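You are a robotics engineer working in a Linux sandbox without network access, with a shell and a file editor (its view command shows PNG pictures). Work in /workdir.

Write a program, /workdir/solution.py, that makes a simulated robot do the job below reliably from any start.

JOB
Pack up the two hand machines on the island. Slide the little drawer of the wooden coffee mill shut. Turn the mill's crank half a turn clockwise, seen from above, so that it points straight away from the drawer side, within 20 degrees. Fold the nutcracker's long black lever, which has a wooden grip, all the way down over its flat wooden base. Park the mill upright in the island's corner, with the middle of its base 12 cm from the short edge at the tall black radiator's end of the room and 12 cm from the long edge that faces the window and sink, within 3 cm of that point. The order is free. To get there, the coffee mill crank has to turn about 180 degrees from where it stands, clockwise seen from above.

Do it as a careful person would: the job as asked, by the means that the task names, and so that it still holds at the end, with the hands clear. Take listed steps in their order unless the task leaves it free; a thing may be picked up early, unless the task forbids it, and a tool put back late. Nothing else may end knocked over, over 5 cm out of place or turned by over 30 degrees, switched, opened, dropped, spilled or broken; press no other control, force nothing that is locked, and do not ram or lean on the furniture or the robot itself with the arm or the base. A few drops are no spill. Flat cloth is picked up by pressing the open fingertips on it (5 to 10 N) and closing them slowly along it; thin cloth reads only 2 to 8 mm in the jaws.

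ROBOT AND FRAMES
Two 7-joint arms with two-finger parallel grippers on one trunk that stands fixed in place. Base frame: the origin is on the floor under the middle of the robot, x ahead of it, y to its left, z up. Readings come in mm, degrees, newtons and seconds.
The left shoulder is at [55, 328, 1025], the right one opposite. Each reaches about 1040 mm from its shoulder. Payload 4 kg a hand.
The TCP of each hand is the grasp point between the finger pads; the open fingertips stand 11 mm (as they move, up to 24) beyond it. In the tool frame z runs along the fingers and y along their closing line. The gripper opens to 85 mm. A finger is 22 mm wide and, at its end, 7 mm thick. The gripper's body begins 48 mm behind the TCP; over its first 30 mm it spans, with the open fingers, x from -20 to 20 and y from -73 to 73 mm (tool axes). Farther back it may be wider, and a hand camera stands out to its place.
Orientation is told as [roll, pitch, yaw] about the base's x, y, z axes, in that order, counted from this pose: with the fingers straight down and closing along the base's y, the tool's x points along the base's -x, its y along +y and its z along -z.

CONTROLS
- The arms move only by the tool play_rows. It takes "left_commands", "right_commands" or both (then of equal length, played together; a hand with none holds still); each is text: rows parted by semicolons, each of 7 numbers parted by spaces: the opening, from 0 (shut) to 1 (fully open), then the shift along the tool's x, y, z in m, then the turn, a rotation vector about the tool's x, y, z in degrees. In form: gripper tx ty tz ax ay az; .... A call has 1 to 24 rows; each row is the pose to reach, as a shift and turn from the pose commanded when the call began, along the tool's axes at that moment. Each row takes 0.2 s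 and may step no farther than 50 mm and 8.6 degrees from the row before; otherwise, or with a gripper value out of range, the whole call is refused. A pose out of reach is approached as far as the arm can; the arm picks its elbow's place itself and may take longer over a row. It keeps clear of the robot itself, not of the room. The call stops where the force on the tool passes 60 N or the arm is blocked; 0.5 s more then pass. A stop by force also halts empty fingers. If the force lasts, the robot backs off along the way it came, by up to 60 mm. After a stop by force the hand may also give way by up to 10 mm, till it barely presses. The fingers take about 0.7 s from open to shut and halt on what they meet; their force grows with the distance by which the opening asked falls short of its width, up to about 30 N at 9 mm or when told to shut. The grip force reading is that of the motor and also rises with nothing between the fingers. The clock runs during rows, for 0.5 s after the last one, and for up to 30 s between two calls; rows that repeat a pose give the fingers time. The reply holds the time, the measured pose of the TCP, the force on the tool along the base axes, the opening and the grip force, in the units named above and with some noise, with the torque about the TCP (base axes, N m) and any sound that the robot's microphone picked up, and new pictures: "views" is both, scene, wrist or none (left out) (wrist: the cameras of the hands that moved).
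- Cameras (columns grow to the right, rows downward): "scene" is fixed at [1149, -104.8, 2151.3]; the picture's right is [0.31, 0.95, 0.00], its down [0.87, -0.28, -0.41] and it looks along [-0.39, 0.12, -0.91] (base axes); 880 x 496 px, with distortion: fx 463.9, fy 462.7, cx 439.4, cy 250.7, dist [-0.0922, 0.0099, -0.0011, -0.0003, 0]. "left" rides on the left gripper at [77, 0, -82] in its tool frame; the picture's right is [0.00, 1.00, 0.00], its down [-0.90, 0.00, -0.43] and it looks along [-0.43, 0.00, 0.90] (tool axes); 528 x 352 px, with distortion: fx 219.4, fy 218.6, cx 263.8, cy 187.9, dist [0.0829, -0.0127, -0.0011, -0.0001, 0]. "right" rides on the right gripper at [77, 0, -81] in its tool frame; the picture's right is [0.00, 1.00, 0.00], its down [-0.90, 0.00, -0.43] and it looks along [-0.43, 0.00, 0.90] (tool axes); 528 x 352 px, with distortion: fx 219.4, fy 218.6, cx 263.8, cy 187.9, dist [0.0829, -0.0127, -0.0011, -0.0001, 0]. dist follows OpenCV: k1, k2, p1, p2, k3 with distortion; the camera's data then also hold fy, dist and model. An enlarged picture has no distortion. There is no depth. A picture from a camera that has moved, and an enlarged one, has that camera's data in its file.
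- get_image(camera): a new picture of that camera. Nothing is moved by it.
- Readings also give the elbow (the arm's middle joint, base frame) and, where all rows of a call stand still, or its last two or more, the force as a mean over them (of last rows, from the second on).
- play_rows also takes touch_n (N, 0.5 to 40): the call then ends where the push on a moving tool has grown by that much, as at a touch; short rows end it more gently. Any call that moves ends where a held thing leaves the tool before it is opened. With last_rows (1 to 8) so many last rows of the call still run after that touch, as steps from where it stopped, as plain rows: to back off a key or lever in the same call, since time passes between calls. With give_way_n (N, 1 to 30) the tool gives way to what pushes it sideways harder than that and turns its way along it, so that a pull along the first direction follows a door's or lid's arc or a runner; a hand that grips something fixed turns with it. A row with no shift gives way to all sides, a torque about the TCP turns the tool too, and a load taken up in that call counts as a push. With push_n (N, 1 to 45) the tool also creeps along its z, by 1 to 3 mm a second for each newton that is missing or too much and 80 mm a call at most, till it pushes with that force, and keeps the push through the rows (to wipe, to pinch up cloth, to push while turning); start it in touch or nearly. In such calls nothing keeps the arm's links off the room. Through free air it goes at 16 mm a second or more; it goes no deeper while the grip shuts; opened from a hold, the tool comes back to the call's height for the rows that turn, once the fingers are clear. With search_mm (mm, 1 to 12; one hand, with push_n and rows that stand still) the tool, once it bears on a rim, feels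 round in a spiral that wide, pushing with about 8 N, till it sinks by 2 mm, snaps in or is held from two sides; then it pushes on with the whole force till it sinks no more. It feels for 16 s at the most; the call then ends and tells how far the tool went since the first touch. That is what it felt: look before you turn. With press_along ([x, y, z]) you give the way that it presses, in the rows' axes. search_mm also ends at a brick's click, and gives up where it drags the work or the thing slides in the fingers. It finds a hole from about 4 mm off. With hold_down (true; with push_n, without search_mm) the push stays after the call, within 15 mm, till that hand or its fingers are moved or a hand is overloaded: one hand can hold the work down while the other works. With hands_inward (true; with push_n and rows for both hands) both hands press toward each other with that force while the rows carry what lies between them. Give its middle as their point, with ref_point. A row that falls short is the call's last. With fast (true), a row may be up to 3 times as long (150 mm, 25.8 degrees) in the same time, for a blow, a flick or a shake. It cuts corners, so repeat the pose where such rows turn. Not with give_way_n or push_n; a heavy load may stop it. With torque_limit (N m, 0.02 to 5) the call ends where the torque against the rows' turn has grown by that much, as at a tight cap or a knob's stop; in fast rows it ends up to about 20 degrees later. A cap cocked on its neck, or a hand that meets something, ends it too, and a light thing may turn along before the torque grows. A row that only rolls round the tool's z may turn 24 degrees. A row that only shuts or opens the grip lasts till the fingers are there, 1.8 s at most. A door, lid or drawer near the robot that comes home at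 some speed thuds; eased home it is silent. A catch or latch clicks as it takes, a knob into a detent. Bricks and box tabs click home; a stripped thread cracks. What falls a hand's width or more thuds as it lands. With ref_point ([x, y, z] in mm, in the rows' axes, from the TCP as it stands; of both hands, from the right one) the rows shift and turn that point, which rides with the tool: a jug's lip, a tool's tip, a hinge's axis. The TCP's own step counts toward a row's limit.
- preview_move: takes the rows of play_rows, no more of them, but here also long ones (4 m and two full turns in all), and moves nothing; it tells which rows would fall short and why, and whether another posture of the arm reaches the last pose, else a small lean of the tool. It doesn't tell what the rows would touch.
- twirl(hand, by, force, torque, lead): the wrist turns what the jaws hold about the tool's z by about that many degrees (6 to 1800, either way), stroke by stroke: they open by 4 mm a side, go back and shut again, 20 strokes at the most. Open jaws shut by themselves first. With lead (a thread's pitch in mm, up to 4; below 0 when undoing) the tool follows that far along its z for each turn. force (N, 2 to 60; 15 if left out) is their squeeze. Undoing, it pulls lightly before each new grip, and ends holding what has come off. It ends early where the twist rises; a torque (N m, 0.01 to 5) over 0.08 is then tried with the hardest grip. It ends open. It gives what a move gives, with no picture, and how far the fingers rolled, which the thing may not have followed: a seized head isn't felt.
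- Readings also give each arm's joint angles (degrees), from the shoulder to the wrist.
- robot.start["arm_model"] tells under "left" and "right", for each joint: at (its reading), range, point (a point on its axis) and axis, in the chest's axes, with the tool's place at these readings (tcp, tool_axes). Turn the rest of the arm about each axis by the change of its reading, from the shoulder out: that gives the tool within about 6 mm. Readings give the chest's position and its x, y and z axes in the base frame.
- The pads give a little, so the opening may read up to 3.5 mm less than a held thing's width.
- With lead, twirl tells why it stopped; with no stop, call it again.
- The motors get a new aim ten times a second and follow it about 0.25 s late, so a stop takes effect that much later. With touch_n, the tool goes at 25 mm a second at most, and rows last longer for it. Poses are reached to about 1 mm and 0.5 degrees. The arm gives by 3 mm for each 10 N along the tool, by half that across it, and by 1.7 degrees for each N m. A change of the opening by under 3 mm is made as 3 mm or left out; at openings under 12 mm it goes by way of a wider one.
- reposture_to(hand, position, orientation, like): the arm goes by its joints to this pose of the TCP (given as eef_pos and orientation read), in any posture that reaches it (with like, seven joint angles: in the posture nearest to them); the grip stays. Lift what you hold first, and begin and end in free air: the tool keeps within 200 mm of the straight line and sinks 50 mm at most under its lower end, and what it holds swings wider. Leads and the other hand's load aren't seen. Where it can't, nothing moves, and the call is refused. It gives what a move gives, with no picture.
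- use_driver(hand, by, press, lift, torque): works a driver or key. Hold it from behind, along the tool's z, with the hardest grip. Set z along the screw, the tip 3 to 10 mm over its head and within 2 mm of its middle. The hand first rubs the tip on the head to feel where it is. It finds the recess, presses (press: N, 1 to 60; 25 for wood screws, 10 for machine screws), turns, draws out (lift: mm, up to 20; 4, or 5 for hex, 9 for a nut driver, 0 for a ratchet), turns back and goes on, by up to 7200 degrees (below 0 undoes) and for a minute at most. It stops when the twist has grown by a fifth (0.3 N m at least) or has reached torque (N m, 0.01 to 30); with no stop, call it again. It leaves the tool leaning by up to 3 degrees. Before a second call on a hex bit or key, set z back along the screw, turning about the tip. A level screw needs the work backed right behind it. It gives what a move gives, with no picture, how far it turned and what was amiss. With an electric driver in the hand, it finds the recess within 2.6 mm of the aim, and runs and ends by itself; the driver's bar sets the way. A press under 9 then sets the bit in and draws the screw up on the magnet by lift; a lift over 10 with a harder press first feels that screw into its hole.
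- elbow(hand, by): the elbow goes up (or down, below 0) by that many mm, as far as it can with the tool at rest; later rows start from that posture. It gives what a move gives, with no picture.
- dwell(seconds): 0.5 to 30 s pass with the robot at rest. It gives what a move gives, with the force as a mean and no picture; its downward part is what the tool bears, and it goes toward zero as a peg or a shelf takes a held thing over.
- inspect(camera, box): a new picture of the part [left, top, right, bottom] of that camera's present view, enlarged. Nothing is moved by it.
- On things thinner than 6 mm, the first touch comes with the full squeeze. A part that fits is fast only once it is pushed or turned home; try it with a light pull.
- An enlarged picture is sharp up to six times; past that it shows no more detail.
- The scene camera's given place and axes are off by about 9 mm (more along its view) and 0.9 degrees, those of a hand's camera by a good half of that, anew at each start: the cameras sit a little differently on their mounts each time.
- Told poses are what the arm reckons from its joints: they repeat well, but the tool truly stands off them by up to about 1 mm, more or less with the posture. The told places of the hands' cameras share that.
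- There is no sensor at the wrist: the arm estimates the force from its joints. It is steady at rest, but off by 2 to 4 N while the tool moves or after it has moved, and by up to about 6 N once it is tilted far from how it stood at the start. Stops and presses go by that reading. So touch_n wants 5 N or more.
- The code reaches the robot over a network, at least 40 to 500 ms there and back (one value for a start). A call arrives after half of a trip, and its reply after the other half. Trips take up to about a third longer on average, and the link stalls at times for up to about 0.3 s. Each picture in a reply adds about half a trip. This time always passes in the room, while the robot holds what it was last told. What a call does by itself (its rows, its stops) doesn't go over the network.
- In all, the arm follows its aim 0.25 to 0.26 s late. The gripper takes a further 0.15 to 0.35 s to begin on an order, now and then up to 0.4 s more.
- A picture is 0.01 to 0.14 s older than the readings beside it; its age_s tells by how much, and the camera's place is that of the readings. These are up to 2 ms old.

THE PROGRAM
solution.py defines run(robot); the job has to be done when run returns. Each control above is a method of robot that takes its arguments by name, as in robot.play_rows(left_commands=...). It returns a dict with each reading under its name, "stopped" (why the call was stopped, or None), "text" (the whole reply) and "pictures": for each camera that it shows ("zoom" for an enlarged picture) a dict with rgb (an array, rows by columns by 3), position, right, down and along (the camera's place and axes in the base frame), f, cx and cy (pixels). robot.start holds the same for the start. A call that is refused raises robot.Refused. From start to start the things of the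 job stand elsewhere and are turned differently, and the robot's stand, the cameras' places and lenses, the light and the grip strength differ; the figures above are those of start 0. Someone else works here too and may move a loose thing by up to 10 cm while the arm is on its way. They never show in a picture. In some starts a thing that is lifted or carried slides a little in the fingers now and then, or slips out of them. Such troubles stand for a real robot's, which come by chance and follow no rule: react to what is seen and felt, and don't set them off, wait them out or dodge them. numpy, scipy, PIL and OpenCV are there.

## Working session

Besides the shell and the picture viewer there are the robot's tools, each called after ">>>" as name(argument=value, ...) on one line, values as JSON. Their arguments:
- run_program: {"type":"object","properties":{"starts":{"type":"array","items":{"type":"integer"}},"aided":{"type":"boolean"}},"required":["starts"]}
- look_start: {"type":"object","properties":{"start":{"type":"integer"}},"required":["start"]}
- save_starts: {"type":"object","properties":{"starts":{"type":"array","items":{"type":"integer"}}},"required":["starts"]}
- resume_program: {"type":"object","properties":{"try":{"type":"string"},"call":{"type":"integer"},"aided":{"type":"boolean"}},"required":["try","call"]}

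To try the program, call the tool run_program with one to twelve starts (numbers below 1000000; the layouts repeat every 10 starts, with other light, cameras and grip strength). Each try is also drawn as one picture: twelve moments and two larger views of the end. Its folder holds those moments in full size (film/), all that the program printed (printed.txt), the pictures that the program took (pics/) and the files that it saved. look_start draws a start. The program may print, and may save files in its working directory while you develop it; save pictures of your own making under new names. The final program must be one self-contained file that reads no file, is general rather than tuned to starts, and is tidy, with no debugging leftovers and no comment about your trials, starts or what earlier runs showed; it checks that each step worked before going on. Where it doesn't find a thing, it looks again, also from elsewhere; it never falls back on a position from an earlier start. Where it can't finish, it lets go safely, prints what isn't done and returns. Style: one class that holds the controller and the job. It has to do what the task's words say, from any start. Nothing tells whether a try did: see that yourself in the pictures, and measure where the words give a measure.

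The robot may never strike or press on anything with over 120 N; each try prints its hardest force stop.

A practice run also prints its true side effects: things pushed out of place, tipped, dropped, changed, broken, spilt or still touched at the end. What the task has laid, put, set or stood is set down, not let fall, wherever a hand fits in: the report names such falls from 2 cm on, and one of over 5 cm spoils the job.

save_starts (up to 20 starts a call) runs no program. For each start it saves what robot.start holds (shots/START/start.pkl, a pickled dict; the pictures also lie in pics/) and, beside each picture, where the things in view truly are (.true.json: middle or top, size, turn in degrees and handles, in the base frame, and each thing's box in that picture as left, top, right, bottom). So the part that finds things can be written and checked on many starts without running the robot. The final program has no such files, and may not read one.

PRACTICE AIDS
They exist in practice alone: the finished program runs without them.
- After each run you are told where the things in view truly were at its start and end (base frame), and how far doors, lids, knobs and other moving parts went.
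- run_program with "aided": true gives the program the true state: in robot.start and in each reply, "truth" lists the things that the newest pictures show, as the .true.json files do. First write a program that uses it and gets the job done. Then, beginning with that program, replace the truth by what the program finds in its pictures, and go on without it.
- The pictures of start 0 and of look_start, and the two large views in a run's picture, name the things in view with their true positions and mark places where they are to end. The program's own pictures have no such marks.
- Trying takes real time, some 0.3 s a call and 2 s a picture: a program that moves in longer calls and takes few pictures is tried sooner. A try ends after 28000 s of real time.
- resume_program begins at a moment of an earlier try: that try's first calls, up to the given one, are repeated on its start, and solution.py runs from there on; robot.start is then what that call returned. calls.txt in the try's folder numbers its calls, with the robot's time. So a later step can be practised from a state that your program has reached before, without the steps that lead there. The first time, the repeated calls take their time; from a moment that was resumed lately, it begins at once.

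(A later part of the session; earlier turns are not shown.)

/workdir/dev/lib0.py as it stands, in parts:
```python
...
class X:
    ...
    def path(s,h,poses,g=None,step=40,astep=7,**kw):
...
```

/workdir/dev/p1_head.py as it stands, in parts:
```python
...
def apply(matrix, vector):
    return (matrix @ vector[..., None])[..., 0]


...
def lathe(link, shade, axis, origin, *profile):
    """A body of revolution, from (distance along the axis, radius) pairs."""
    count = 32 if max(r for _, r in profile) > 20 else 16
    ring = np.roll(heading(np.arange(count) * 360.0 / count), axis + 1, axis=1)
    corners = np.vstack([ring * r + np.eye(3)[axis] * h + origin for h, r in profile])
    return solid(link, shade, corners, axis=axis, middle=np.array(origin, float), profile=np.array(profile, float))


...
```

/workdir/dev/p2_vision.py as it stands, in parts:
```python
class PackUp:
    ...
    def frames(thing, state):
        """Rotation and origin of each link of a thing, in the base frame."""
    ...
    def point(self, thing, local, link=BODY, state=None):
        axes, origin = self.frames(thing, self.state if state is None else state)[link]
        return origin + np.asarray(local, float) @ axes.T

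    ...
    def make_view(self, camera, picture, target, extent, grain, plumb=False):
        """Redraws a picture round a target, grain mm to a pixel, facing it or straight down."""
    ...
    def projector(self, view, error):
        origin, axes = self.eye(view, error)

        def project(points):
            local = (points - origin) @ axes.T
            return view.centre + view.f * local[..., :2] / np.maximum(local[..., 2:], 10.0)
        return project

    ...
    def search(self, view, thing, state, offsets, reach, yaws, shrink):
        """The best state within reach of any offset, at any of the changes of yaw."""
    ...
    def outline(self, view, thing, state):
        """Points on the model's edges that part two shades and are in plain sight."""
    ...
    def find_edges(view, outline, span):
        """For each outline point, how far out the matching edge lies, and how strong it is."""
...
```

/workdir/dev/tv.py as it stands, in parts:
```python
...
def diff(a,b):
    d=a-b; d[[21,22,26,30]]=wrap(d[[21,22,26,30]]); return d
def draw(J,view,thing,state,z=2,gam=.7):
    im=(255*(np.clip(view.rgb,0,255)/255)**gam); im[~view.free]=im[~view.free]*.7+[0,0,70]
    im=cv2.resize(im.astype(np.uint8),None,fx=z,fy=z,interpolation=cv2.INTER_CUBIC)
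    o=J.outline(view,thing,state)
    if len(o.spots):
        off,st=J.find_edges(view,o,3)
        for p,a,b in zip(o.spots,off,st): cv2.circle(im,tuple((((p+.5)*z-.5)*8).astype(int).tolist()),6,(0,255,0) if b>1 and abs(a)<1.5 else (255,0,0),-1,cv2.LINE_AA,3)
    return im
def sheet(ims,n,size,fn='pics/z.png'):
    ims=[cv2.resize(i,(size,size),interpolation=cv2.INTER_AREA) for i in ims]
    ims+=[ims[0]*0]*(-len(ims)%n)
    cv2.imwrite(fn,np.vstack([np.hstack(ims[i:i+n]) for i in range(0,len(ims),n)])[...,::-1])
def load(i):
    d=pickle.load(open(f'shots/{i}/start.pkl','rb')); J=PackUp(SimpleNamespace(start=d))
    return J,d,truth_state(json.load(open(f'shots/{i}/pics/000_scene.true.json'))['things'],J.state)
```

```bash
cd /workdir; cat dev/tv.py dev/t1.py dev/lib0.py dev/e2.py
```

```text
import sys,json,pickle,time,os
os.chdir('/workdir')
exec(''.join(open(f'dev/{n}.py').read() for n in ('p1_head','p2_vision','p3_motion','p4_job') if os.path.exists(f'dev/{n}.py')))
np.set_printoptions(precision=1,suppress=True,linewidth=200)
def truth_state(T,s):
    T={x['name']:x for x in T}; s=s.copy()
    m=T.get('coffee mill')
    if m: s[19:22]=*m['centre'][:2],m['yaw']-90
    if 'coffee mill crank' in T: s[22]=T['coffee mill crank']['now']-90
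    if 'coffee mill drawer' in T: s[23]=T['coffee mill drawer']['now']
    l=T.get('nutcracker lever')
    if l:
        n=T.get('bench nutcracker')
        s[24:28]=*l['pivot'][:2],n['yaw'] if n else np.degrees(np.arctan2(l['axis'][1],l['axis'][0]))+90,l['now']
    i=T.get('island far end')
    if i: s[28:31]=*(np.array(i['top'])+turn(UP,i['yaw']-90)@[-360,460,0])[:2],i['yaw']-90
    return s
def diff(a,b):
    d=a-b; d[[21,22,26,30]]=wrap(d[[21,22,26,30]]); return d
def draw(J,view,thing,state,z=2,gam=.7):
    im=(255*(np.clip(view.rgb,0,255)/255)**gam); im[~view.free]=im[~view.free]*.7+[0,0,70]
    im=cv2.resize(im.astype(np.uint8),None,fx=z,fy=z,interpolation=cv2.INTER_CUBIC)
    o=J.outline(view,thing,state)
    if len(o.spots):
        off,st=J.find_edges(view,o,3)
        for p,a,b in zip(o.spots,off,st): cv2.circle(im,tuple((((p+.5)*z-.5)*8).astype(int).tolist()),6,(0,255,0) if b>1 and abs(a)<1.5 else (255,0,0),-1,cv2.LINE_AA,3)
    return im
def sheet(ims,n,size,fn='pics/z.png'):
    ims=[cv2.resize(i,(size,size),interpolation=cv2.INTER_AREA) for i in ims]
    ims+=[ims[0]*0]*(-len(ims)%n)
    cv2.imwrite(fn,np.vstack([np.hstack(ims[i:i+n]) for i in range(0,len(ims),n)])[...,::-1])
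def load(i):
    d=pickle.load(open(f'shots/{i}/start.pkl','rb')); J=PackUp(SimpleNamespace(start=d))
    return J,d,truth_state(json.load(open(f'shots/{i}/pics/000_scene.true.json'))['things'],J.state)
exec(open('/workdir/dev/tv.py').read())
ims=[]
for i in map(int,sys.argv[1:]):
    J,d,T=load(i); p=d['pictures']['scene']; t=time.time()
    fits=[]; f0=J.fit
    def f(*a):
        r=f0(*a); fits.append((a,r)); return r
    J.fit=f
    ok=J.find_island(p); t1=time.time()-t; r=fits[-1][1]; s=f'{i} isl {ok} {diff(J.state,T)[28:]} {r and (round(r.share,2),int(r.count))} {t1:.1f}s'
    ims.append(draw(J,fits[-1][0][0],'island',r.state if r else fits[-1][0][2],1))
    for th in ('mill','nutcracker'):
        t=time.time(); r=J.spot_anywhere(th,'scene',p)
        if r: J.absorb(th,r)
        q=fits[-1][1]
        s+=f' | {bool(r)} {diff(J.state,T)[SLOTS[th]]} {q and (round(q.share,2),int(q.count))} {time.time()-t:.1f}s'
        ims.append(draw(J,fits[-1][0][0],th,q.state if q else fits[-1][0][2],3))
    print(s.replace('np.float64',''),flush=True)
sheet(ims[:12],6,330)
import pickle, numpy as np, cv2
from scipy.spatial.transform import Rotation as Ro
R0=np.diag([-1.,1,-1]); Z=np.array([0,0,1.])
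np.set_printoptions(precision=1,suppress=True,linewidth=200)
def unit(v): v=np.asarray(v,float); return v/np.linalg.norm(v)
def rot(ax,deg): return Ro.from_rotvec(unit(ax)*np.radians(deg)).as_matrix()
def tool(z,y):
    z=unit(z); y=unit(y-z*(np.dot(y,z))); return np.stack([np.cross(y,z),y,z],1)
def heading(deg): return np.array([np.cos(np.radians(deg)),np.sin(np.radians(deg)),0])
class X:
    def __init__(s,robot):
        s.r=robot; s.last=robot.start; s.cmd={h:s.pose(h) for h in('left','right')}; s.g={'left':1,'right':1}; s.pics=[]
    def pose(s,h):
        return np.array(s.last[h+'_eef_pos'],float),Ro.from_euler('xyz',s.last[h+'_orientation'],degrees=True).as_matrix()@R0
    def T(s,n): return {x['name']:x for x in s.last['truth']}.get(n)
    def show(s,h,tag=''):
        l=s.last; m=s.T('coffee mill'); d=s.T('coffee mill drawer'); c=s.T('coffee mill crank'); v=s.T('nutcracker lever')
        j=lambda a:','.join('%g'%b for b in a)
        print(tag,j(l[h+'_eef_pos']),'F',j(l[h+'_wrist_force']),'M',j(l[h+'_torque']),'g',l[h+'_finger_gap'],'|',m and j(m['centre']+[m['yaw'],m['tilt']]),d and d['now'],c and c['now'],v and j([v['now']]+v['pivot'][:2]),(l['stopped'] or '')[:60],[k+str(l[k]) for k in l if 'sound' in k or 'hear' in k] or '')
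    def path(s,h,poses,g=None,step=40,astep=7,**kw):
        g=s.g[h] if g is None else g; s.g[h]=g
        p,R=s.cmd[h]; P=[]
        for p1,R1 in poses:
            rv=Ro.from_matrix(R.T@R1).as_rotvec(); n=int(max(1,np.ceil(np.linalg.norm(p1-p)/step),np.ceil(np.degrees(np.linalg.norm(rv))/astep)))
            P+=[(p+(p1-p)*k/n,R@Ro.from_rotvec(rv*k/n).as_matrix()) for k in range(1,n+1)]; p,R=p1,R1
        while P:
            c,P=P[:24],P[24:]; p,R=s.cmd[h]
            rows=';'.join(' '.join('%.5f'%v for v in [g,*(R.T@(a-p)/1000),*Ro.from_matrix(R.T@B).as_rotvec(degrees=True)]) for a,B in c)
            s.last=s.r.play_rows(**{h+'_commands':rows},**kw)
            if s.last['stopped']: s.cmd[h]=s.pose(h); return False
            s.cmd[h]=c[-1]
            if np.linalg.norm(s.pose(h)[0]-c[-1][0])>10: print('SHORT',[l for l in s.last['text'].split(chr(10)) if 'reach' in l or h+'_joint' in l]); s.cmd[h]=s.pose(h); return False
        return True
    def go(s,h,p,R=None,**kw): return s.path(h,[(np.array(p,float),s.cmd[h][1] if R is None else R)],**kw)
    def by(s,h,d,**kw): return s.go(h,s.cmd[h][0]+d,**kw)
    def grip(s,h,g): return s.path(h,[s.cmd[h]]*2,g=g)
    def pic(s,c):
        r=s.r.get_image(camera=c); s.last={**s.last,'truth':r['truth']}; s.pics.append((r['pictures'][c],r['truth'])); pickle.dump(s.pics,open('pics.pkl','wb'))
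    def mill(s):
        m=s.T('coffee mill'); return np.array([*m['centre'][:2],910.]),heading(m['yaw']-90)
def ik(h,p,R,psi=0):
    s=1 if h=='left' else -1; S=np.array([60,330*s,1024.8]); L1,L2=420.8,314.4
    d=p-309.5*R[:,2]-S; D=np.linalg.norm(d); e=d/D; a=(L1*L1-L2*L2+D*D)/(2*D); r=np.sqrt(max(L1*L1-a*a,1))
    up=unit(Z-e*e[2]); E=a*e+r*(np.cos(np.radians(psi))*up+np.sin(np.radians(psi))*np.cross(up,e))
    a1=unit(E); az=np.arctan2(a1[1],a1[0]); q2=np.arccos(a1[2])
    if a1[:2]@e[:2]<0: az=np.arctan2(-a1[1],-a1[0]); q2=-q2
    A=Ro.from_euler('ZY',[az,q2]).as_matrix(); f=A.T@unit(d-E); t3=np.arctan2(f[1],f[0]); q4=np.arccos(f[2])
    A=A@Ro.from_euler('ZY',[t3,q4]).as_matrix(); t5,q6,t7=Ro.from_matrix(A.T@R@np.diag([-1,-1,1])).as_euler('ZYZ')
    return np.degrees([-s*az,q2,s*t3,q4,s*t5,q6,s*t7])
def canon(x,h,p,R,psi=0):
    q=ik(h,np.array(p,float),R,psi); t=x.last['time_s']
    x.last=x.r.reposture_to(hand=h,position=list(map(float,p)),orientation=Ro.from_matrix(R@R0).as_euler('xyz',degrees=True).tolist(),like=q.tolist())
    x.cmd[h]=x.pose(h); print('canon',q,x.last[h+'_joint angles'],x.last[h+'_eef_pos'],x.last['time_s']-t,x.last['stopped'])
def run(robot):
    x=X(robot); h='right'; o,u=x.mill(); v=np.cross(Z,u)
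    a0=np.degrees(np.arctan2(u[1],u[0]))
    def kp(a,z=200): 
        c=heading(a); return o+c*78+Z*z,tool(-Z,np.cross(c,Z)*sg)
    for sg in(1,-1):
        q=[ik(h,*kp(a0-k))[6] for k in(0,90,180)]
        if abs(q[0]-q[2])<260 and abs(q[0]+q[2]-2*q[1])<90: break
    print(q)
    canon(x,h,[374,-335,1230],kp(a0)[1])
    x.pic('scene')
    x.go(h,[420,-200,1200],g=0.6); 
    x.go(h,*kp(a0,250)); x.show(h,'over'); x.pic(h)
    x.go(h,*kp(a0,204),touch_n=8); x.show(h,'down'); x.pic(h)
    x.grip(h,0); x.show(h,'grip'); gap=x.last[h+'_finger_gap']
    x.grip(h,(gap+4)/85); x.show(h,'cage')
    for k in range(0,180,30): x.path(h,[kp(a0-j,204) for j in range(k+5,k+31,5)]); x.show(h,'turn')
    x.grip(h,.6); x.by(h,Z*50); x.show(h); x.pic(h); x.pic('scene')
    o,u=x.mill(); v=np.cross(Z,u)
    R=tool(-Z*np.cos(.3)-u*np.sin(.3),-v)
    if R[:,0]@u<0: R=tool(R[:,2],v)
    x.go(h,[430,-150,1200],g=0)
    canon(x,h,[400,-150,1200],R)
    x.go(h,o+u*170+Z*200); x.pic(h)
    x.go(h,o+u*170+Z*45); x.pic(h); x.show(h,'drawer')
    for k in range(160,90,-10):
        ok=x.go(h,o+u*k+Z*45,step=5,touch_n=10); x.show(h,'push%d'%k)
    for k in (96,93,90):
        ok=x.go(h,o+u*k+Z*45,step=5,touch_n=10); x.show(h,'push%d'%k)
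    x.pic(h); x.go(h,o+u*130+Z*60); x.pic(h);x.go(h,o+u*140+Z*250); x.pic('scene'); x.show(h)
    x.go(h,[374,-335,1230])
    h='left'; l=x.T('nutcracker lever'); pv=np.array(l['pivot']); ax=np.array(l['axis'],float); d=np.cross(Z,ax)
    def lp(a,off):
        a=np.radians(a); e=d*np.cos(a)+Z*np.sin(a); n=-d*np.sin(a)+Z*np.cos(a); return pv+e*235+n*off
    def lr(t): t=np.radians(t); return tool(-d*np.sin(t)-Z*np.cos(t),-ax)
    canon(x,h,[374,335,1230],lr(60))
    x.go(h,lp(75,-80),g=.6); x.pic(h); x.pic('scene'); x.show(h,'lever')
    x.go(h,lp(75,0),touch_n=8); x.pic(h); x.grip(h,0); x.show(h,'grip'); print(x.last[h+'_joint angles'])
    for a in range(70,-1,-10): x.go(h,lp(a,0),lr(20+a*40/75),step=10); x.show(h,'a%d'%a)
    x.go(h,lp(-1,0)); x.show(h);x.pic(h)
    x.grip(h,.6); x.by(h,Z*80); x.pic(h); x.pic('scene'); x.show(h)
```

```bash
cd /workdir; python dev/t1.py 0 1 2 3 4 5 6 7 8 9 13 18; cat shots/0/pics/000_scene.true.json | head -c 3000; python - <<'E'
import cv2,numpy as np
ims=[cv2.resize(cv2.imread(f'/workdir/shots/{i}/pics/000_scene.png'),(660,372),interpolation=cv2.INTER_AREA) for i in range(12)]
cv2.imwrite('/workdir/pics/all.png',np.vstack([np.hstack(ims[i:i+3]) for i in range(0,12,3)]))
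E
```

```text
0 isl True [-19.  -12.8   0.8] ((0.63), 377) 3.7s | True [-23.1 -13.7   0.1   0.5  -1.6] ((0.84), 162) 3.8s | True [-18.1 -12.4   0.5   1.2] ((0.83), 192) 3.9s
1 isl False [-440.  340.  -90.] ((0.49), 266) 4.3s | True [11.4 -2.4 -0.1  1.3  0.8] ((0.88), 177) 4.3s | False [-848.  -140.  -180.     0.1] ((0.2), 41) 4.1s
2 isl True [-9.1  0.5 -0.3] ((0.63), 313) 4.0s | True [ -3.9 -11.2   0.5   0.6  -2.1] ((0.9), 240) 4.2s | True [  0.1 -11.8  -0.2   0.1] ((0.75), 227) 4.0s
3 isl True [11.9 10.3 -0.3] ((0.69), 379) 4.6s | True [ 6.   3.1 -0.4  1.   1.8] ((0.8), 198) 5.0s | True [10.4 -2.8 -0.8  0.1] ((0.79), 207) 4.0s
4 isl True [-16.1  -2.3   0.1] ((0.64), 310) 4.5s | True [-13.1 -11.6  -0.1   0.3  -0.9] ((0.85), 233) 4.7s | True [ -9.9 -11.4   0.3   0.4] ((0.79), 247) 4.3s
5 isl True [ 4.8 12.7 -0.7] ((0.65), 373) 4.9s | True [ 1.7  3.5 -0.5  1.  -0.3] ((0.89), 179) 4.8s | True [ 7.8 -3.5 -1.1 -0.3] ((0.87), 199) 3.9s
6 isl True [-0.2  6.5 -0.2] ((0.74), 400) 5.0s | True [-4.3  5.1 -0.3 -0.9  1.9] ((0.97), 201) 4.6s | True [-5.8  5.   0.3 -0.8] ((0.72), 188) 3.7s
7 isl True [-9.8  9.3  0.3] ((0.71), 379) 4.4s | True [-10.3   5.   -0.1   0.2  -4.3] ((0.79), 216) 5.2s | True [-6.7  0.8 -0.2  0.1] ((0.77), 226) 3.6s
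8 isl False [-968.7 -530.8   45. ] ((0.08), 45) 4.5s | True [ 4.5  0.8 -0.5 -0.4  0.3] ((0.93), 228) 5.1s | False [-795.   322.   -45.     0.1] ((0.14), 43) 3.9s
9 isl True [10.3 21.8  0.1] ((0.62), 289) 4.4s | True [ 1.3 14.9 -0.   0.5  1. ] ((0.81), 169) 4.9s | True [ 0.4 13.9 -0.  -0.3] ((0.72), 194) 4.7s
13 isl False [-71.2 551.3 -45. ] ((0.42), 209) 4.5s | True [-5.3 -7.6  0.1 -0.5 -2. ] ((0.58), 155) 4.5s | True [ -8.1 -11.5   0.3  -0.7] ((0.65), 222) 4.1s
18 isl True [ 9.6 -3.9 -0.5] ((0.64), 405) 4.0s | True [-3.1  1.9 -1.2 -0.1  1.2] ((0.84), 194) 4.2s | False [-795.   322.   -45.     0.1] ((0.14), 34) 3.7s
{"time_s": 0.0, "things": [{"name": "coffee mill drawer", "centre": [499.0, -16.0, 945.0], "handles": [[465.0, 34.0, 950.0]], "moves": "slides", "axis": [-0.55, 0.83, 0.0], "now": 50.0, "shut_open": [0.0, 70.0], "box": [382, 201, 411, 232]}, {"name": "coffee mill crank", "centre": [507.0, -28.0, 1098.0], "handles": [[497.0, -13.0, 1110.0]], "moves": "turns", "axis": [0.0, 0.0, -1.0], "pivot": [540.0, -78.0, 1080.0], "now": 90.0, "shut_open": [0.0, 360.0], "box": [367, 184, 393, 225]}, {"name": "nutcracker lever", "centre": [884.0, 49.0, 1112.0], "handles": [[866.0, 49.0, 1184.0]], "moves": "turns", "axis": [0.0, 1.0, 0.0], "pivot": [924.0, 49.0, 968.0], "now": 74.9, "shut_open": [75.0, 0.0], "box": [452, 287, 466, 352]}, {"name": "coffee mill", "centre": [540.0, -78.0, 985.0], "size": [130.0, 130.0, 151.0], "yaw": -146.0, "tilt": 0, "foot_top_z": [910.0, 1061.0], "box": [343, 203, 408, 271]}, {"name": "island far end", "top": [850.0, 20.0, 910.0], "size": [800.0, 600.0], "yaw": -180.0}, {"name": "front right hob knob", "centre": [497.0, 535.0, 928.0], "handles": [[497.0, 535.0, 936.0]], "moves": "turns", "axis": [0.0, 0.0, 1.0], "pivot": [497.0, 535.0, 917.0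], "now": 0.0, "shut_open": [0.0, 150.0], "box": [554, 169, 565, 182]}, {"name": "rear right hob knob", "centre": [497.0, 605.0, 928.0], "handles": [[497.0, 605.0, 936.0]], "moves": "turns", "axis": [0.0, 0.0, 1.0], "pivot": [497.0, 605.0, 917.0], "now": 0.0, "shut_open": [0.0, 150.0], "box": [573, 164, 585, 177]}, {"name": "front right burner cap", "centre": [640.0, 525.0, 941.0], "size": [48.0, 48.0, 6.0], "yaw": 180.0, "tilt": 0, "foot_top_z": [938.0, 944.0], "box": [569, 205, 585, 219]}, {"name": "front left hob knob", "centre": [497.0, 675.0, 928.0], "handles": [[497.0, 675.0, 936.0]], "moves": "turns", "axis": [0.0, 0.0, 1.0], "pivot": [497.0, 675.0, 917.0], "now": 0.0, "shut_open": [0.0, 150.0], "box": [592, 158, 604, 171]}]}
```

View /workdir/pics/all.png

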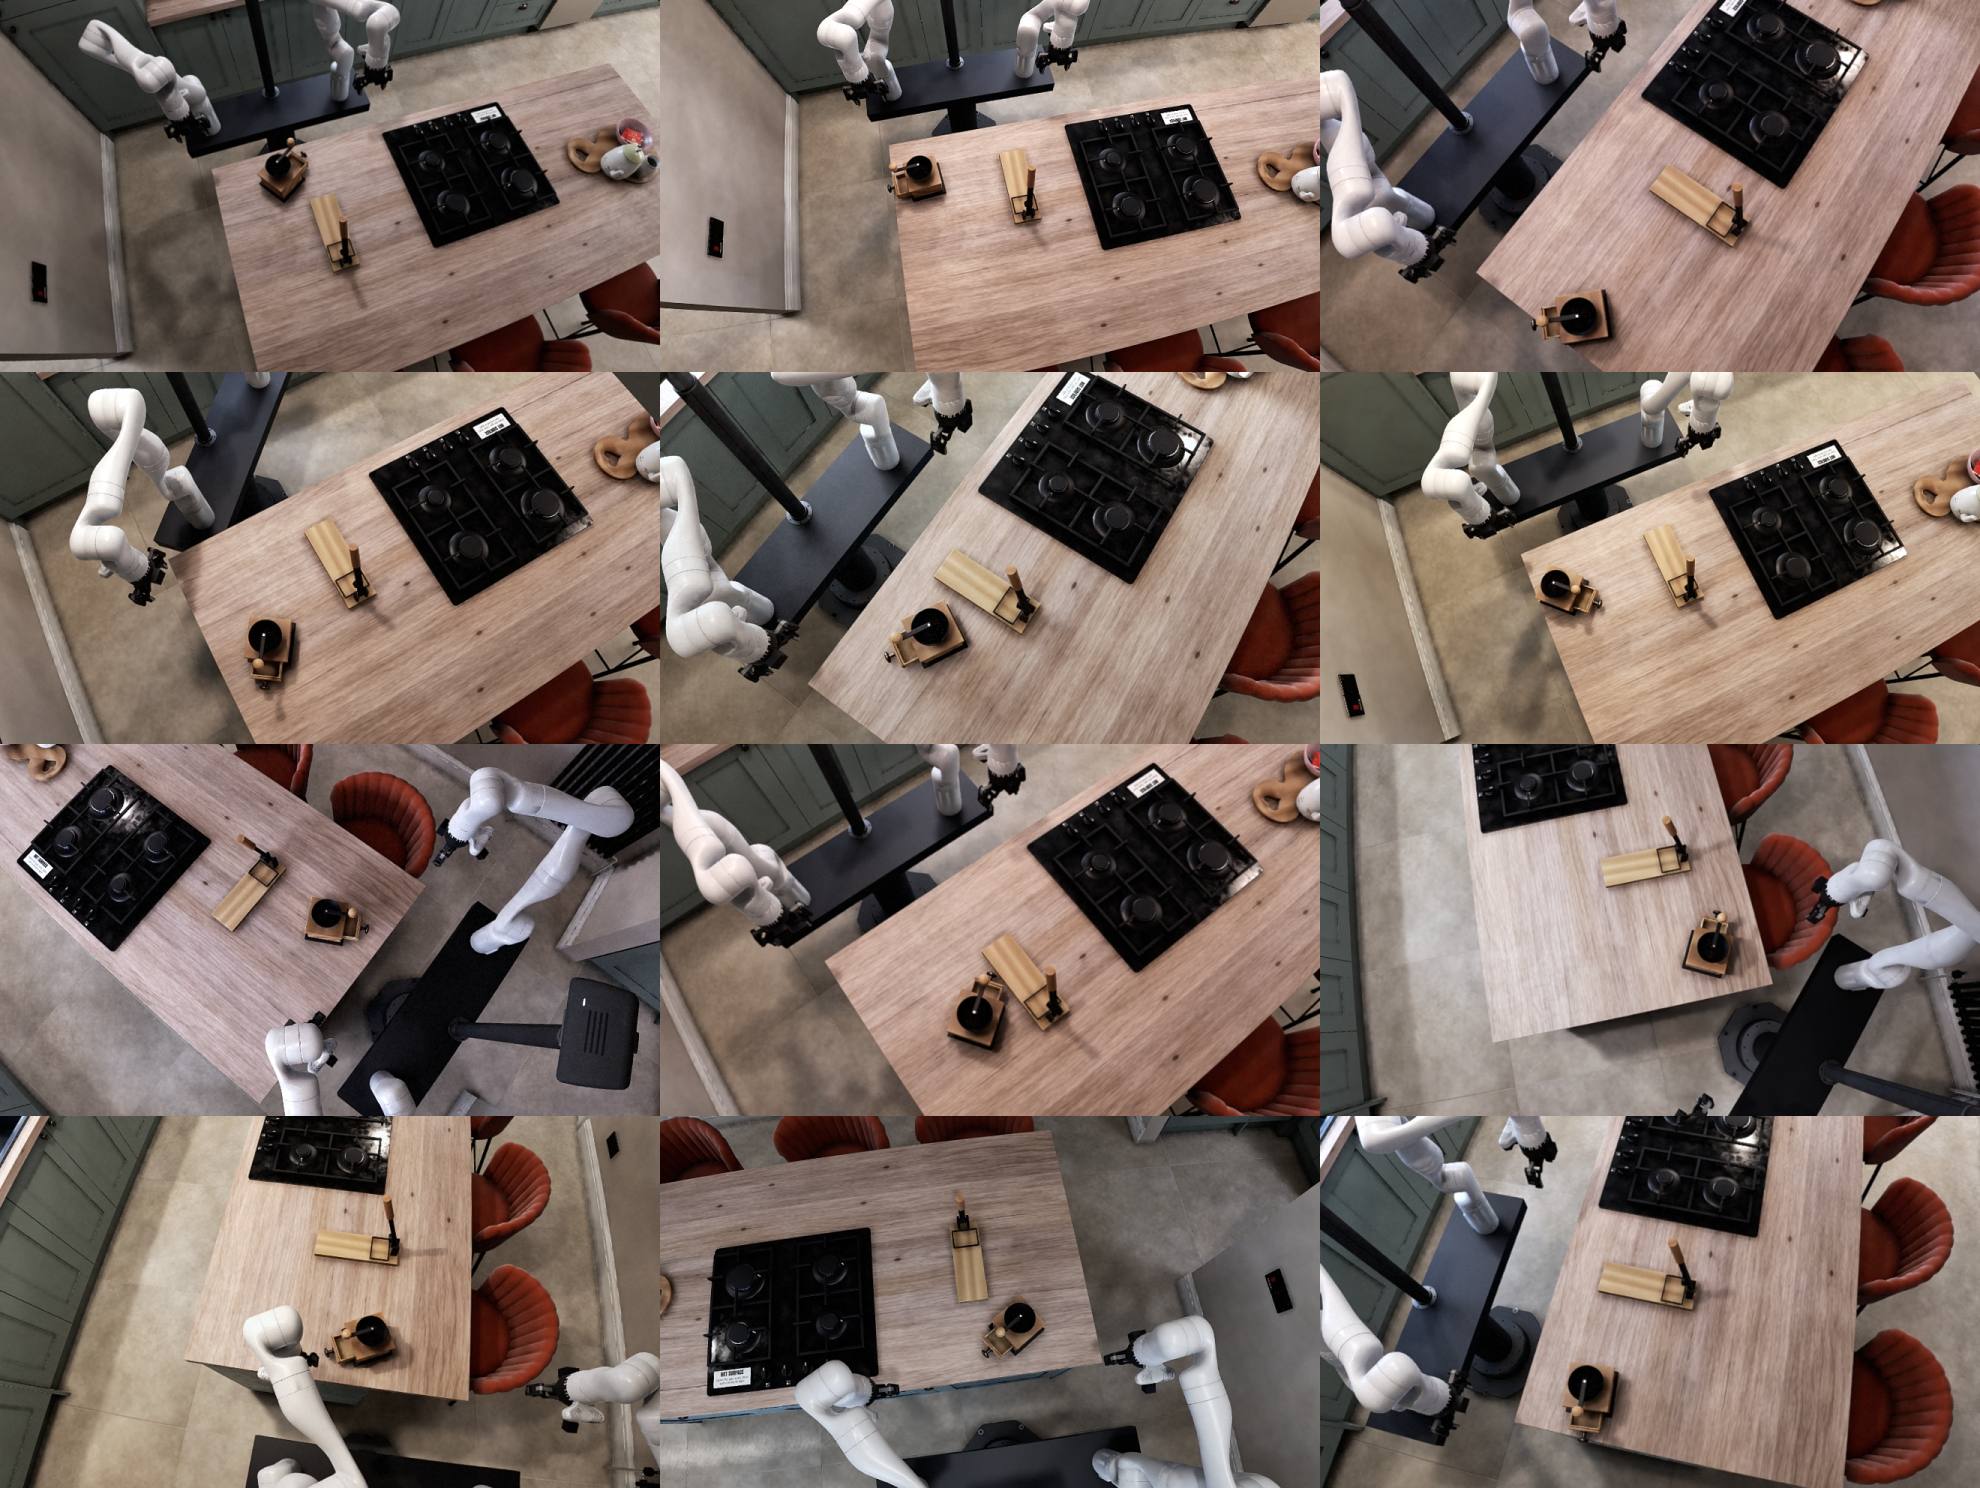

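```bash
cd /workdir; cat > dev/t2.py <<'E'
exec(open('/workdir/dev/tv.py').read())
ims=[]
for i in (0,3,6,8,10,13):
    J,d,T=load(i); p=d['pictures']['scene']
    J.state=T.copy()
    v=J.make_view('scene',p,J.point('island',(700,-460,0)),900,2.5,plumb=True)
    r=J.fit(v,'island',T); print(i,r.share,diff(r.state,T)[28:],r.state[:6])
    ims.append(draw(J,v,'island',r.state,1))
sheet(ims,3,660)
E
python dev/t2.py
```

```text
0 0.677710843373494 [11.1  1.   0.5] [-1.9 -3.5  8.9  0.   1.  -0.3]
3 0.42528735632183906 [-0.2  7.  -0.3] [ -0.7   1.8 -11.2  -0.2  -0.1  -0.3]
6 0.7189097103918228 [-0.8  0.6 -0.2] [-0.1 -0.5 -0.5  0.6  0.3 -0. ]
8 0.668141592920354 [2.4 1.1 0.3] [ 1.1  0.7  6.6 -0.4 -0.  -0. ]
10 0.45819935691318325 [ 2.2  2.  -0.3] [ 1.   1.2  3.   0.4 -0.3  0.2]
13 0.2921174652241113 [-0.5  2.3 -0.7] [ 0.8 -2.6 -9.2 -0.2  0.1 -0.1]
```

View /workdir/pics/z.png

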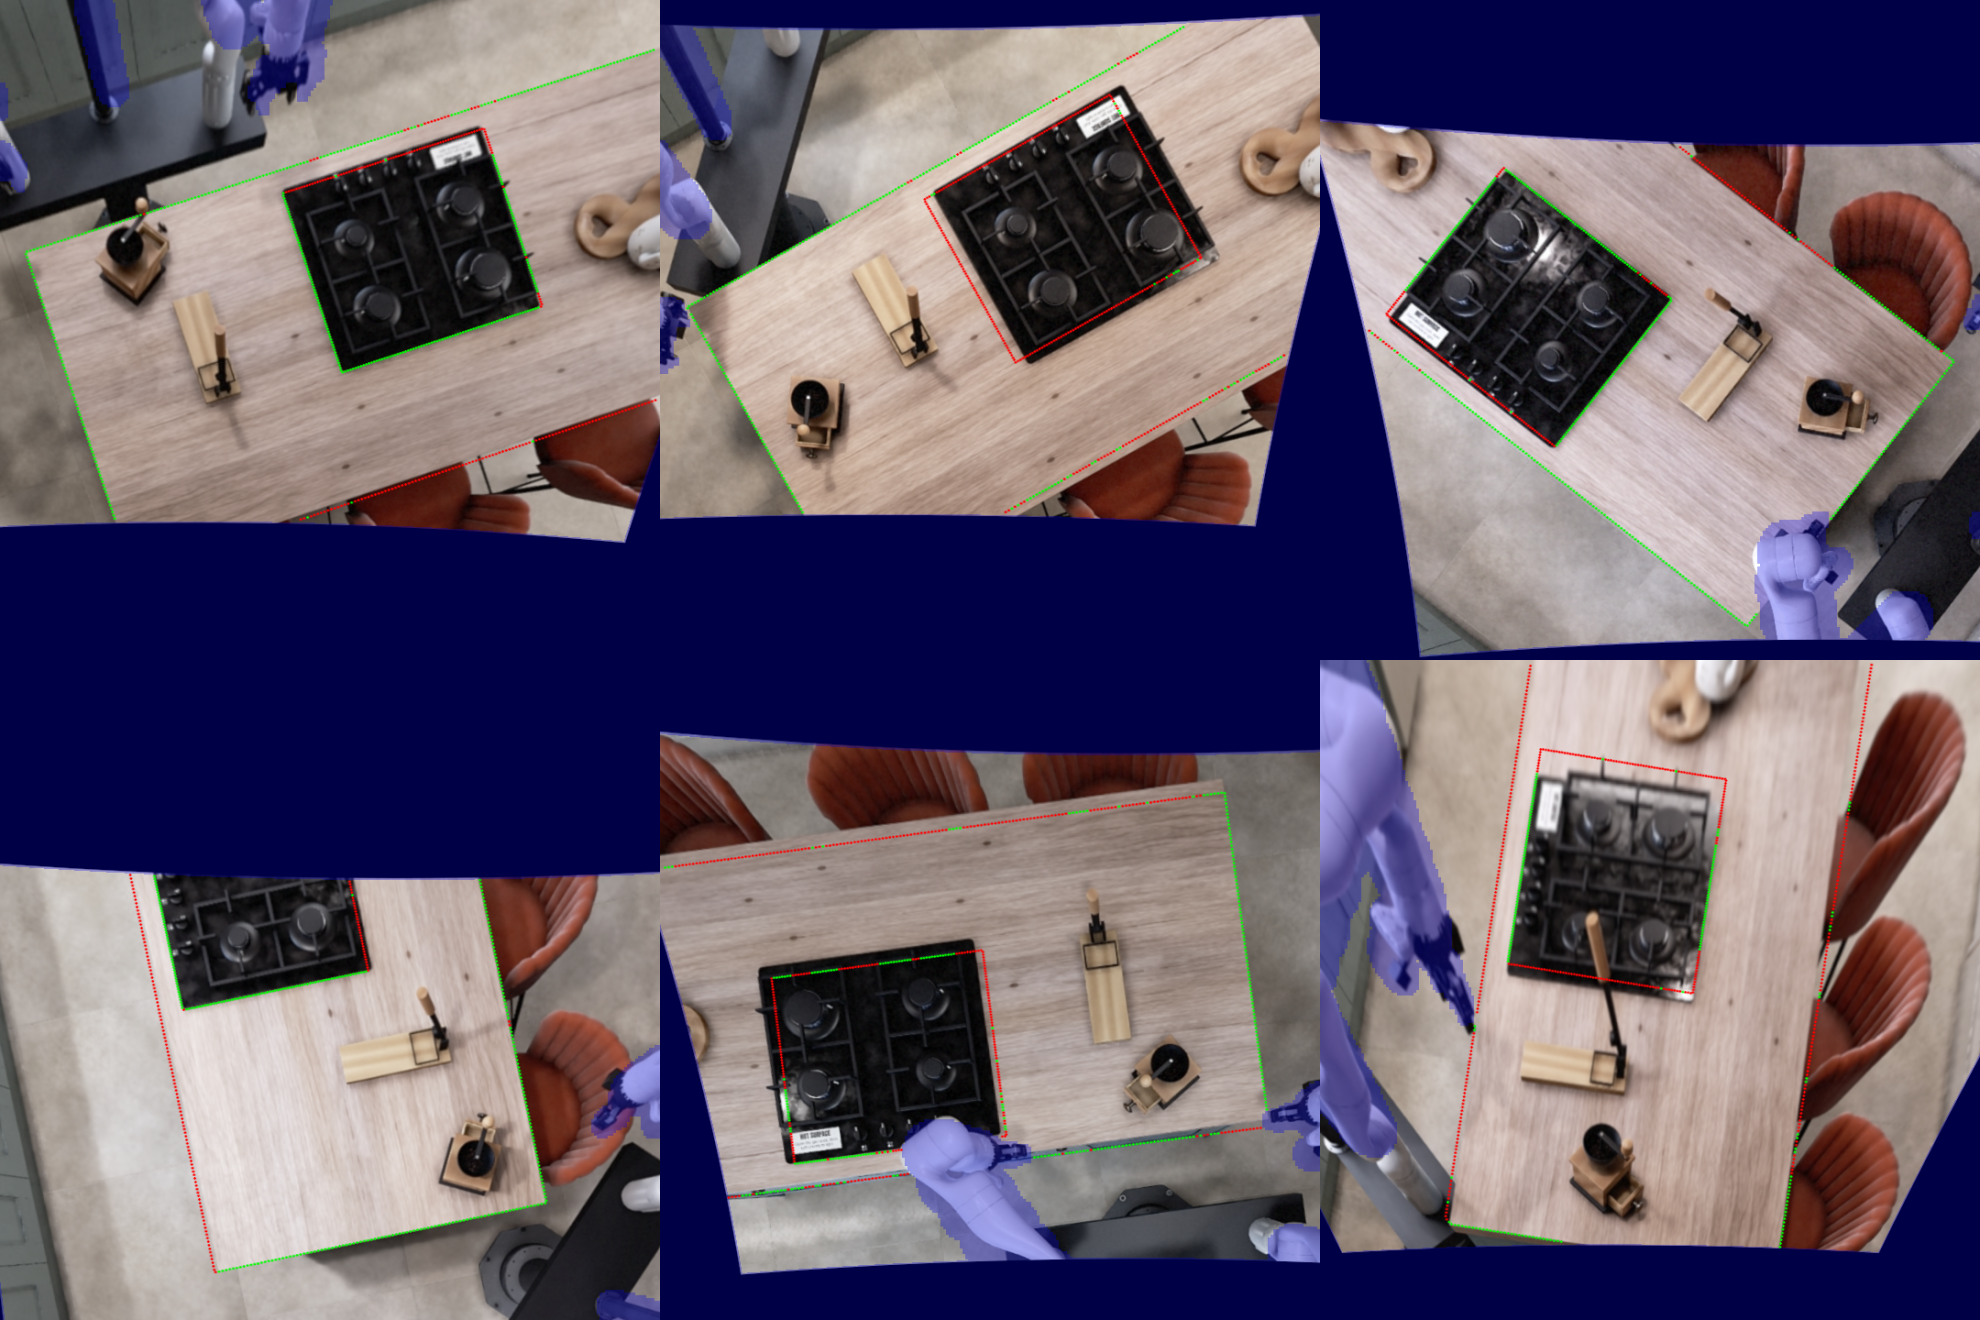

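```bash
cd /workdir; cat > dev/bundle.py <<'E'
# joint fit of model dimensions with per-picture camera errors, things at their true places
exec(open('/workdir/dev/tv.py').read())
P0=dict(pl=65,plz=10,dw=40,df0=55,df1=61,dfw=43,dfz0=11,dfz1=55,dz1=52,kz=36,k0=78,k1=82,k2=86,k3=89,kr=15,kr0=10,kr2=14,bw=55,bz=86,pw=60,pz=94,h0=18,h1=31,h2=40,h3=45,hz=149,az0=166,az1=171,aw=6,a1=84,cr=78,cz0=188,cz1=208,cz2=214,cr0=14,cr1=12,
 n0=-16,n1=274,nw=50,nz=18,t0=18,t1=84,tw=40,tz=24,px=12,py=18,pzz=75,ax=50,ar=14,az=-18,l0=-10,l1=178,lw=8,lh=6,g1=268,gr=12,
 u0=0,v0=0,v1=-905,th=30,hu0=712,hu1=1292,hv0=-575,hv1=-65,hh=6)
if os.path.exists('dev/params.json'): P0.update(json.load(open('dev/params.json')))
def models(p):
    p=SimpleNamespace(**p)
    return {'mill':[box(BODY,DARK,(-p.pl,p.pl),(-p.pl,p.pl),(0,p.plz)),
        box(DRAWER,WOOD,(-30,p.df0),(-p.dw,p.dw),(13,p.dz1)),
        box(DRAWER,WOOD,(p.df0,p.df1),(-p.dfw,p.dfw),(p.dfz0,p.dfz1)),
        lathe(DRAWER,DARK,0,(0,0,p.kz),(p.df1,5),(p.k0,5)),
        lathe(DRAWER,DARK,0,(0,0,p.kz),(p.k0,p.kr0),(p.k1,p.kr),(p.k2,p.kr2),(p.k3,6)),
        box(BODY,WOOD,(-p.bw,p.bw),(-p.bw,p.bw),(p.plz,p.bz)),
        box(BODY,WOOD,(-p.pw,p.pw),(-p.pw,p.pw),(p.bz,p.pz)),
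        lathe(BODY,DARK,2,(0,0,0),(p.pz,p.h0),(108,p.h1),(125,p.h2),(p.hz,p.h3)),
        box(CRANK,DARK,(-6,p.a1),(-p.aw,p.aw),(p.az0,p.az1)),
        lathe(CRANK,BRIGHT,2,(0,0,0),(171,3),(171.5,3)),
        lathe(CRANK,WOOD,2,(p.cr,0,0),(p.az1,5),(p.cz0,5)),
        lathe(CRANK,WOOD,2,(p.cr,0,0),(p.cz0,p.cr0),(p.cz1,p.cr1),(p.cz2,5))],
      'nutcracker':[box(BODY,WOOD,(p.n0,p.n1),(-p.nw,p.nw),(0,p.nz)),
        box(BODY,DARK,(p.t0,p.t0+5),(-p.tw,p.tw),(p.nz,p.tz)),box(BODY,DARK,(p.t1-5,p.t1),(-p.tw,p.tw),(p.nz,p.tz)),
        box(BODY,DARK,(p.t0,p.t1),(-p.tw,5-p.tw),(p.nz,p.tz)),box(BODY,DARK,(p.t0,p.t1),(p.tw-5,p.tw),(p.nz,p.tz)),
        box(BODY,DARK,(-p.px,p.px),(-p.py,-9),(p.nz,p.pzz)),box(BODY,DARK,(-p.px,p.px),(9,p.py),(p.nz,p.pzz)),
        lathe(LEVER,DARK,2,(p.ax,0,0),(p.az,p.ar),(-6,p.ar)),
        box(LEVER,DARK,(p.l0,p.l1),(-p.lw,p.lw),(-p.lh,p.lh)),lathe(LEVER,WOOD,0,(0,0,0),(p.l1,p.gr),(p.g1,p.gr))],
      'island':[box(BODY,TABLE,(p.u0,2000),(p.v1,p.v0),(-p.th,0)),box(BODY,DARK,(p.hu0,p.hu1),(p.hv0,p.hv1),(0,p.hh))]}
def bary(M,o):
    # express outline points as mixes of two corners of a part
    out=[]
    for loc,link,sh in zip(o.local,o.links,o.inner):
        best=(1e9,)
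        for n,part in enumerate(M):
            if part.link!=link or part.shade!=sh: continue
            if np.abs(part.planes[:,:3]@loc+part.planes[:,3]).min()>3 or (part.planes[:,:3]@loc+part.planes[:,3]).max()>.01: continue
            c=part.corners; d=c-loc; r=np.linalg.norm(d,axis=1)+1e-9; cos=(d@d.T)/np.outer(r,r)
            i,j=np.unravel_index(cos.argmin(),cos.shape)
            if cos[i,j]<best[0]: best=(cos[i,j],n,i,j,r[i]/(r[i]+r[j]))
        out.append(best[1:] if len(best)>1 else (0,0,0,0))
    return np.array(out)
def solve(items,P,free,spans,prior=4.):
    P=dict(P)
    for span in spans:
        M=models(P); MODELS.update(M); Ms=[models({**P,k:P[k]+.1}) for k in free]
        dC={th:[np.stack([(Mk[th][n].corners-M[th][n].corners)/.1 for Mk in Ms],-1) for n in range(len(M[th]))] for th in M}
        H=np.diag(np.full(len(free),prior**-2)); g=np.array([(P0[k]-P[k])/prior**2 for k in free]); tot={}
        for it in items:
            J,st=it.J,it.state; A=[];B=[];r=[];S=[];TH=[]
            for th,v in it.views:
                o=J.outline(v,th,st)
                if len(o.spots)<20: continue
                off,s=J.find_edges(v,o,span); fr=J.frames(th,st)
                Rr=np.array([fr[l][0] for l in o.links]); W=apply(Rr,o.local)+np.array([fr[l][1] for l in o.links])
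                e=st[SLOTS[v.camera]]; f=lambda W,e:np.sum((J.projector(v,e)(W)-o.spots)*o.normals,1)
                A.append(np.stack([f(W,e+.05*k)/.05 for k in np.eye(6)],1))
                G=np.stack([f(W+.05*k,e)/.05 for k in np.eye(3)],1); G=np.einsum('ni,nij->nj',G,Rr)
                b=bary(M[th],o)
                B.append(np.array([gg@(dC[th][int(n)][int(i)]*(1-w)+dC[th][int(n)][int(j)]*w) for gg,(n,i,j,w) in zip(G,b)]))
                r.append(off);S.append(s);TH+=[th]*len(s)
            if not A: continue
            A,B,r,S,TH=np.vstack(A),np.vstack(B),np.concatenate(r),np.concatenate(S),np.array(TH)
            sl=SLOTS[it.views[0][1].camera]; pr=np.array([7,7,12,.7,.7,.7] if sl.start==0 else [4,4,4,.4,.4,.4])**-2.; d=np.zeros(6)
            for _ in range(5):
                m=r-A@d; w=np.clip(S-.7,0,1)/(1+(3.5*m/span)**2)**2/2.5**2
                HA=(A.T*w)@A+np.diag(pr); d=np.linalg.solve(HA,(A.T*w)@r-pr*st[sl])
            st[sl]+=d; m=r-A@d; C=(B.T*w)@A
            H+=(B.T*w)@B-C@np.linalg.solve(HA,C.T); g+=(B.T*w)@m
            ag=(S>1)&(abs(m)<1.5); it.share=ag.mean()
            for th in set(TH): tot.setdefault(th,[]).append(ag[TH==th].mean())
        if free:
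            for k,s in zip(free,np.linalg.solve(H,g)): P[k]+=1.3*s
        print(span,{str(k):(round(float(np.mean(v)),3),round(float(np.min(v)),2)) for k,v in tot.items()},flush=True)
    sd=np.sqrt(np.diag(np.linalg.inv(H))); print(' '.join(f'{k}={P[k]:.1f}({s:.1f})' for k,s in zip(free,sd)))
    return P
def scene_item(J,T,p,things=('island','mill','nutcracker')):
    J.state=T.copy(); J.known={'island'}; st=T.copy()
    # camera turn from the mill's coarse match
    v=J.make_view('scene',p,J.point('mill',MIDDLE['mill']),260,2.0)
    s2=J.search(v,'mill',T,[(0,0)],60,[0],2); d=np.append(s2[19:21]-T[19:21],0)
    st[3:6]=v.mount@np.degrees(np.cross(v.axes[2],-d))/v.range
    views=[]
    for th in things:
        m=J.point(th,MIDDLE[th]); D=np.linalg.norm(m-p['position'])
        views.append((th,J.make_view('scene',p,m,EXTENT[th]+40,2.5 if th=='island' else max(1,.8*D/p['f']),plumb=th=='island')))
    return SimpleNamespace(J=J,state=st,views=views)
E
cat > dev/b1.py <<'E'
exec(open('/workdir/dev/bundle.py').read())
items=[]
for i in range(40):
    J,d,T=load(i); items.append(scene_item(J,T,d['pictures']['scene']))
fr='u0 v0 v1 th hu0 hu1 hv0 hv1 hh n0 n1 nw nz'.split()
P=solve(items,P0,fr,[9,9,7,5,4,3,3],10.)
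json.dump(P,open('dev/params.json','w'))
print(np.std([it.state[:6] for it in items],0).round(2)*10,[round(float(it.share),2) for it in items])
sheet([draw(items[i].J,items[i].views[0][1],'island',items[i].state,1) for i in (0,3,6,8,10,13)],3,500)
E
time python dev/b1.py
```

```text
9 {'nutcracker': (0.591, 0.4), 'island': (0.508, 0.26), 'mill': (0.716, 0.48)}
9 {'nutcracker': (0.76, 0.68), 'island': (0.886, 0.71), 'mill': (0.759, 0.61)}
7 {'nutcracker': (0.765, 0.66), 'island': (0.902, 0.69), 'mill': (0.781, 0.65)}
5 {'nutcracker': (0.77, 0.65), 'island': (0.909, 0.71), 'mill': (0.813, 0.67)}
4 {'nutcracker': (0.771, 0.65), 'island': (0.911, 0.71), 'mill': (0.831, 0.69)}
3 {'nutcracker': (0.773, 0.64), 'island': (0.912, 0.7), 'mill': (0.842, 0.7)}
3 {'nutcracker': (0.773, 0.65), 'island': (0.913, 0.72), 'mill': (0.844, 0.67)}
u0=3.2(0.2) v0=-0.9(0.3) v1=-918.5(0.3) th=24.1(4.9) hu0=721.1(0.2) hu1=1303.1(1.0) hv0=-583.0(0.2) hv1=-56.4(0.5) hh=5.7(1.0) n0=-17.2(0.3) n1=274.6(0.3) nw=50.7(0.1) nz=11.4(0.6)
[ 48.4  34.4 101.3   5.1   4.2   4. ] [0.88, 0.86, 0.87, 0.87, 0.89, 0.86, 0.92, 0.86, 0.86, 0.81, 0.89, 0.87, 0.86, 0.7, 0.89, 0.84, 0.84, 0.91, 0.85, 0.91, 0.88, 0.86, 0.87, 0.84, 0.87, 0.89, 0.81, 0.84, 0.82, 0.85, 0.88, 0.9, 0.83, 0.9, 0.82, 0.83, 0.9, 0.89, 0.83, 0.91]
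real	1m10.329s
user	1m5.822s
sys	0m2.681s
```

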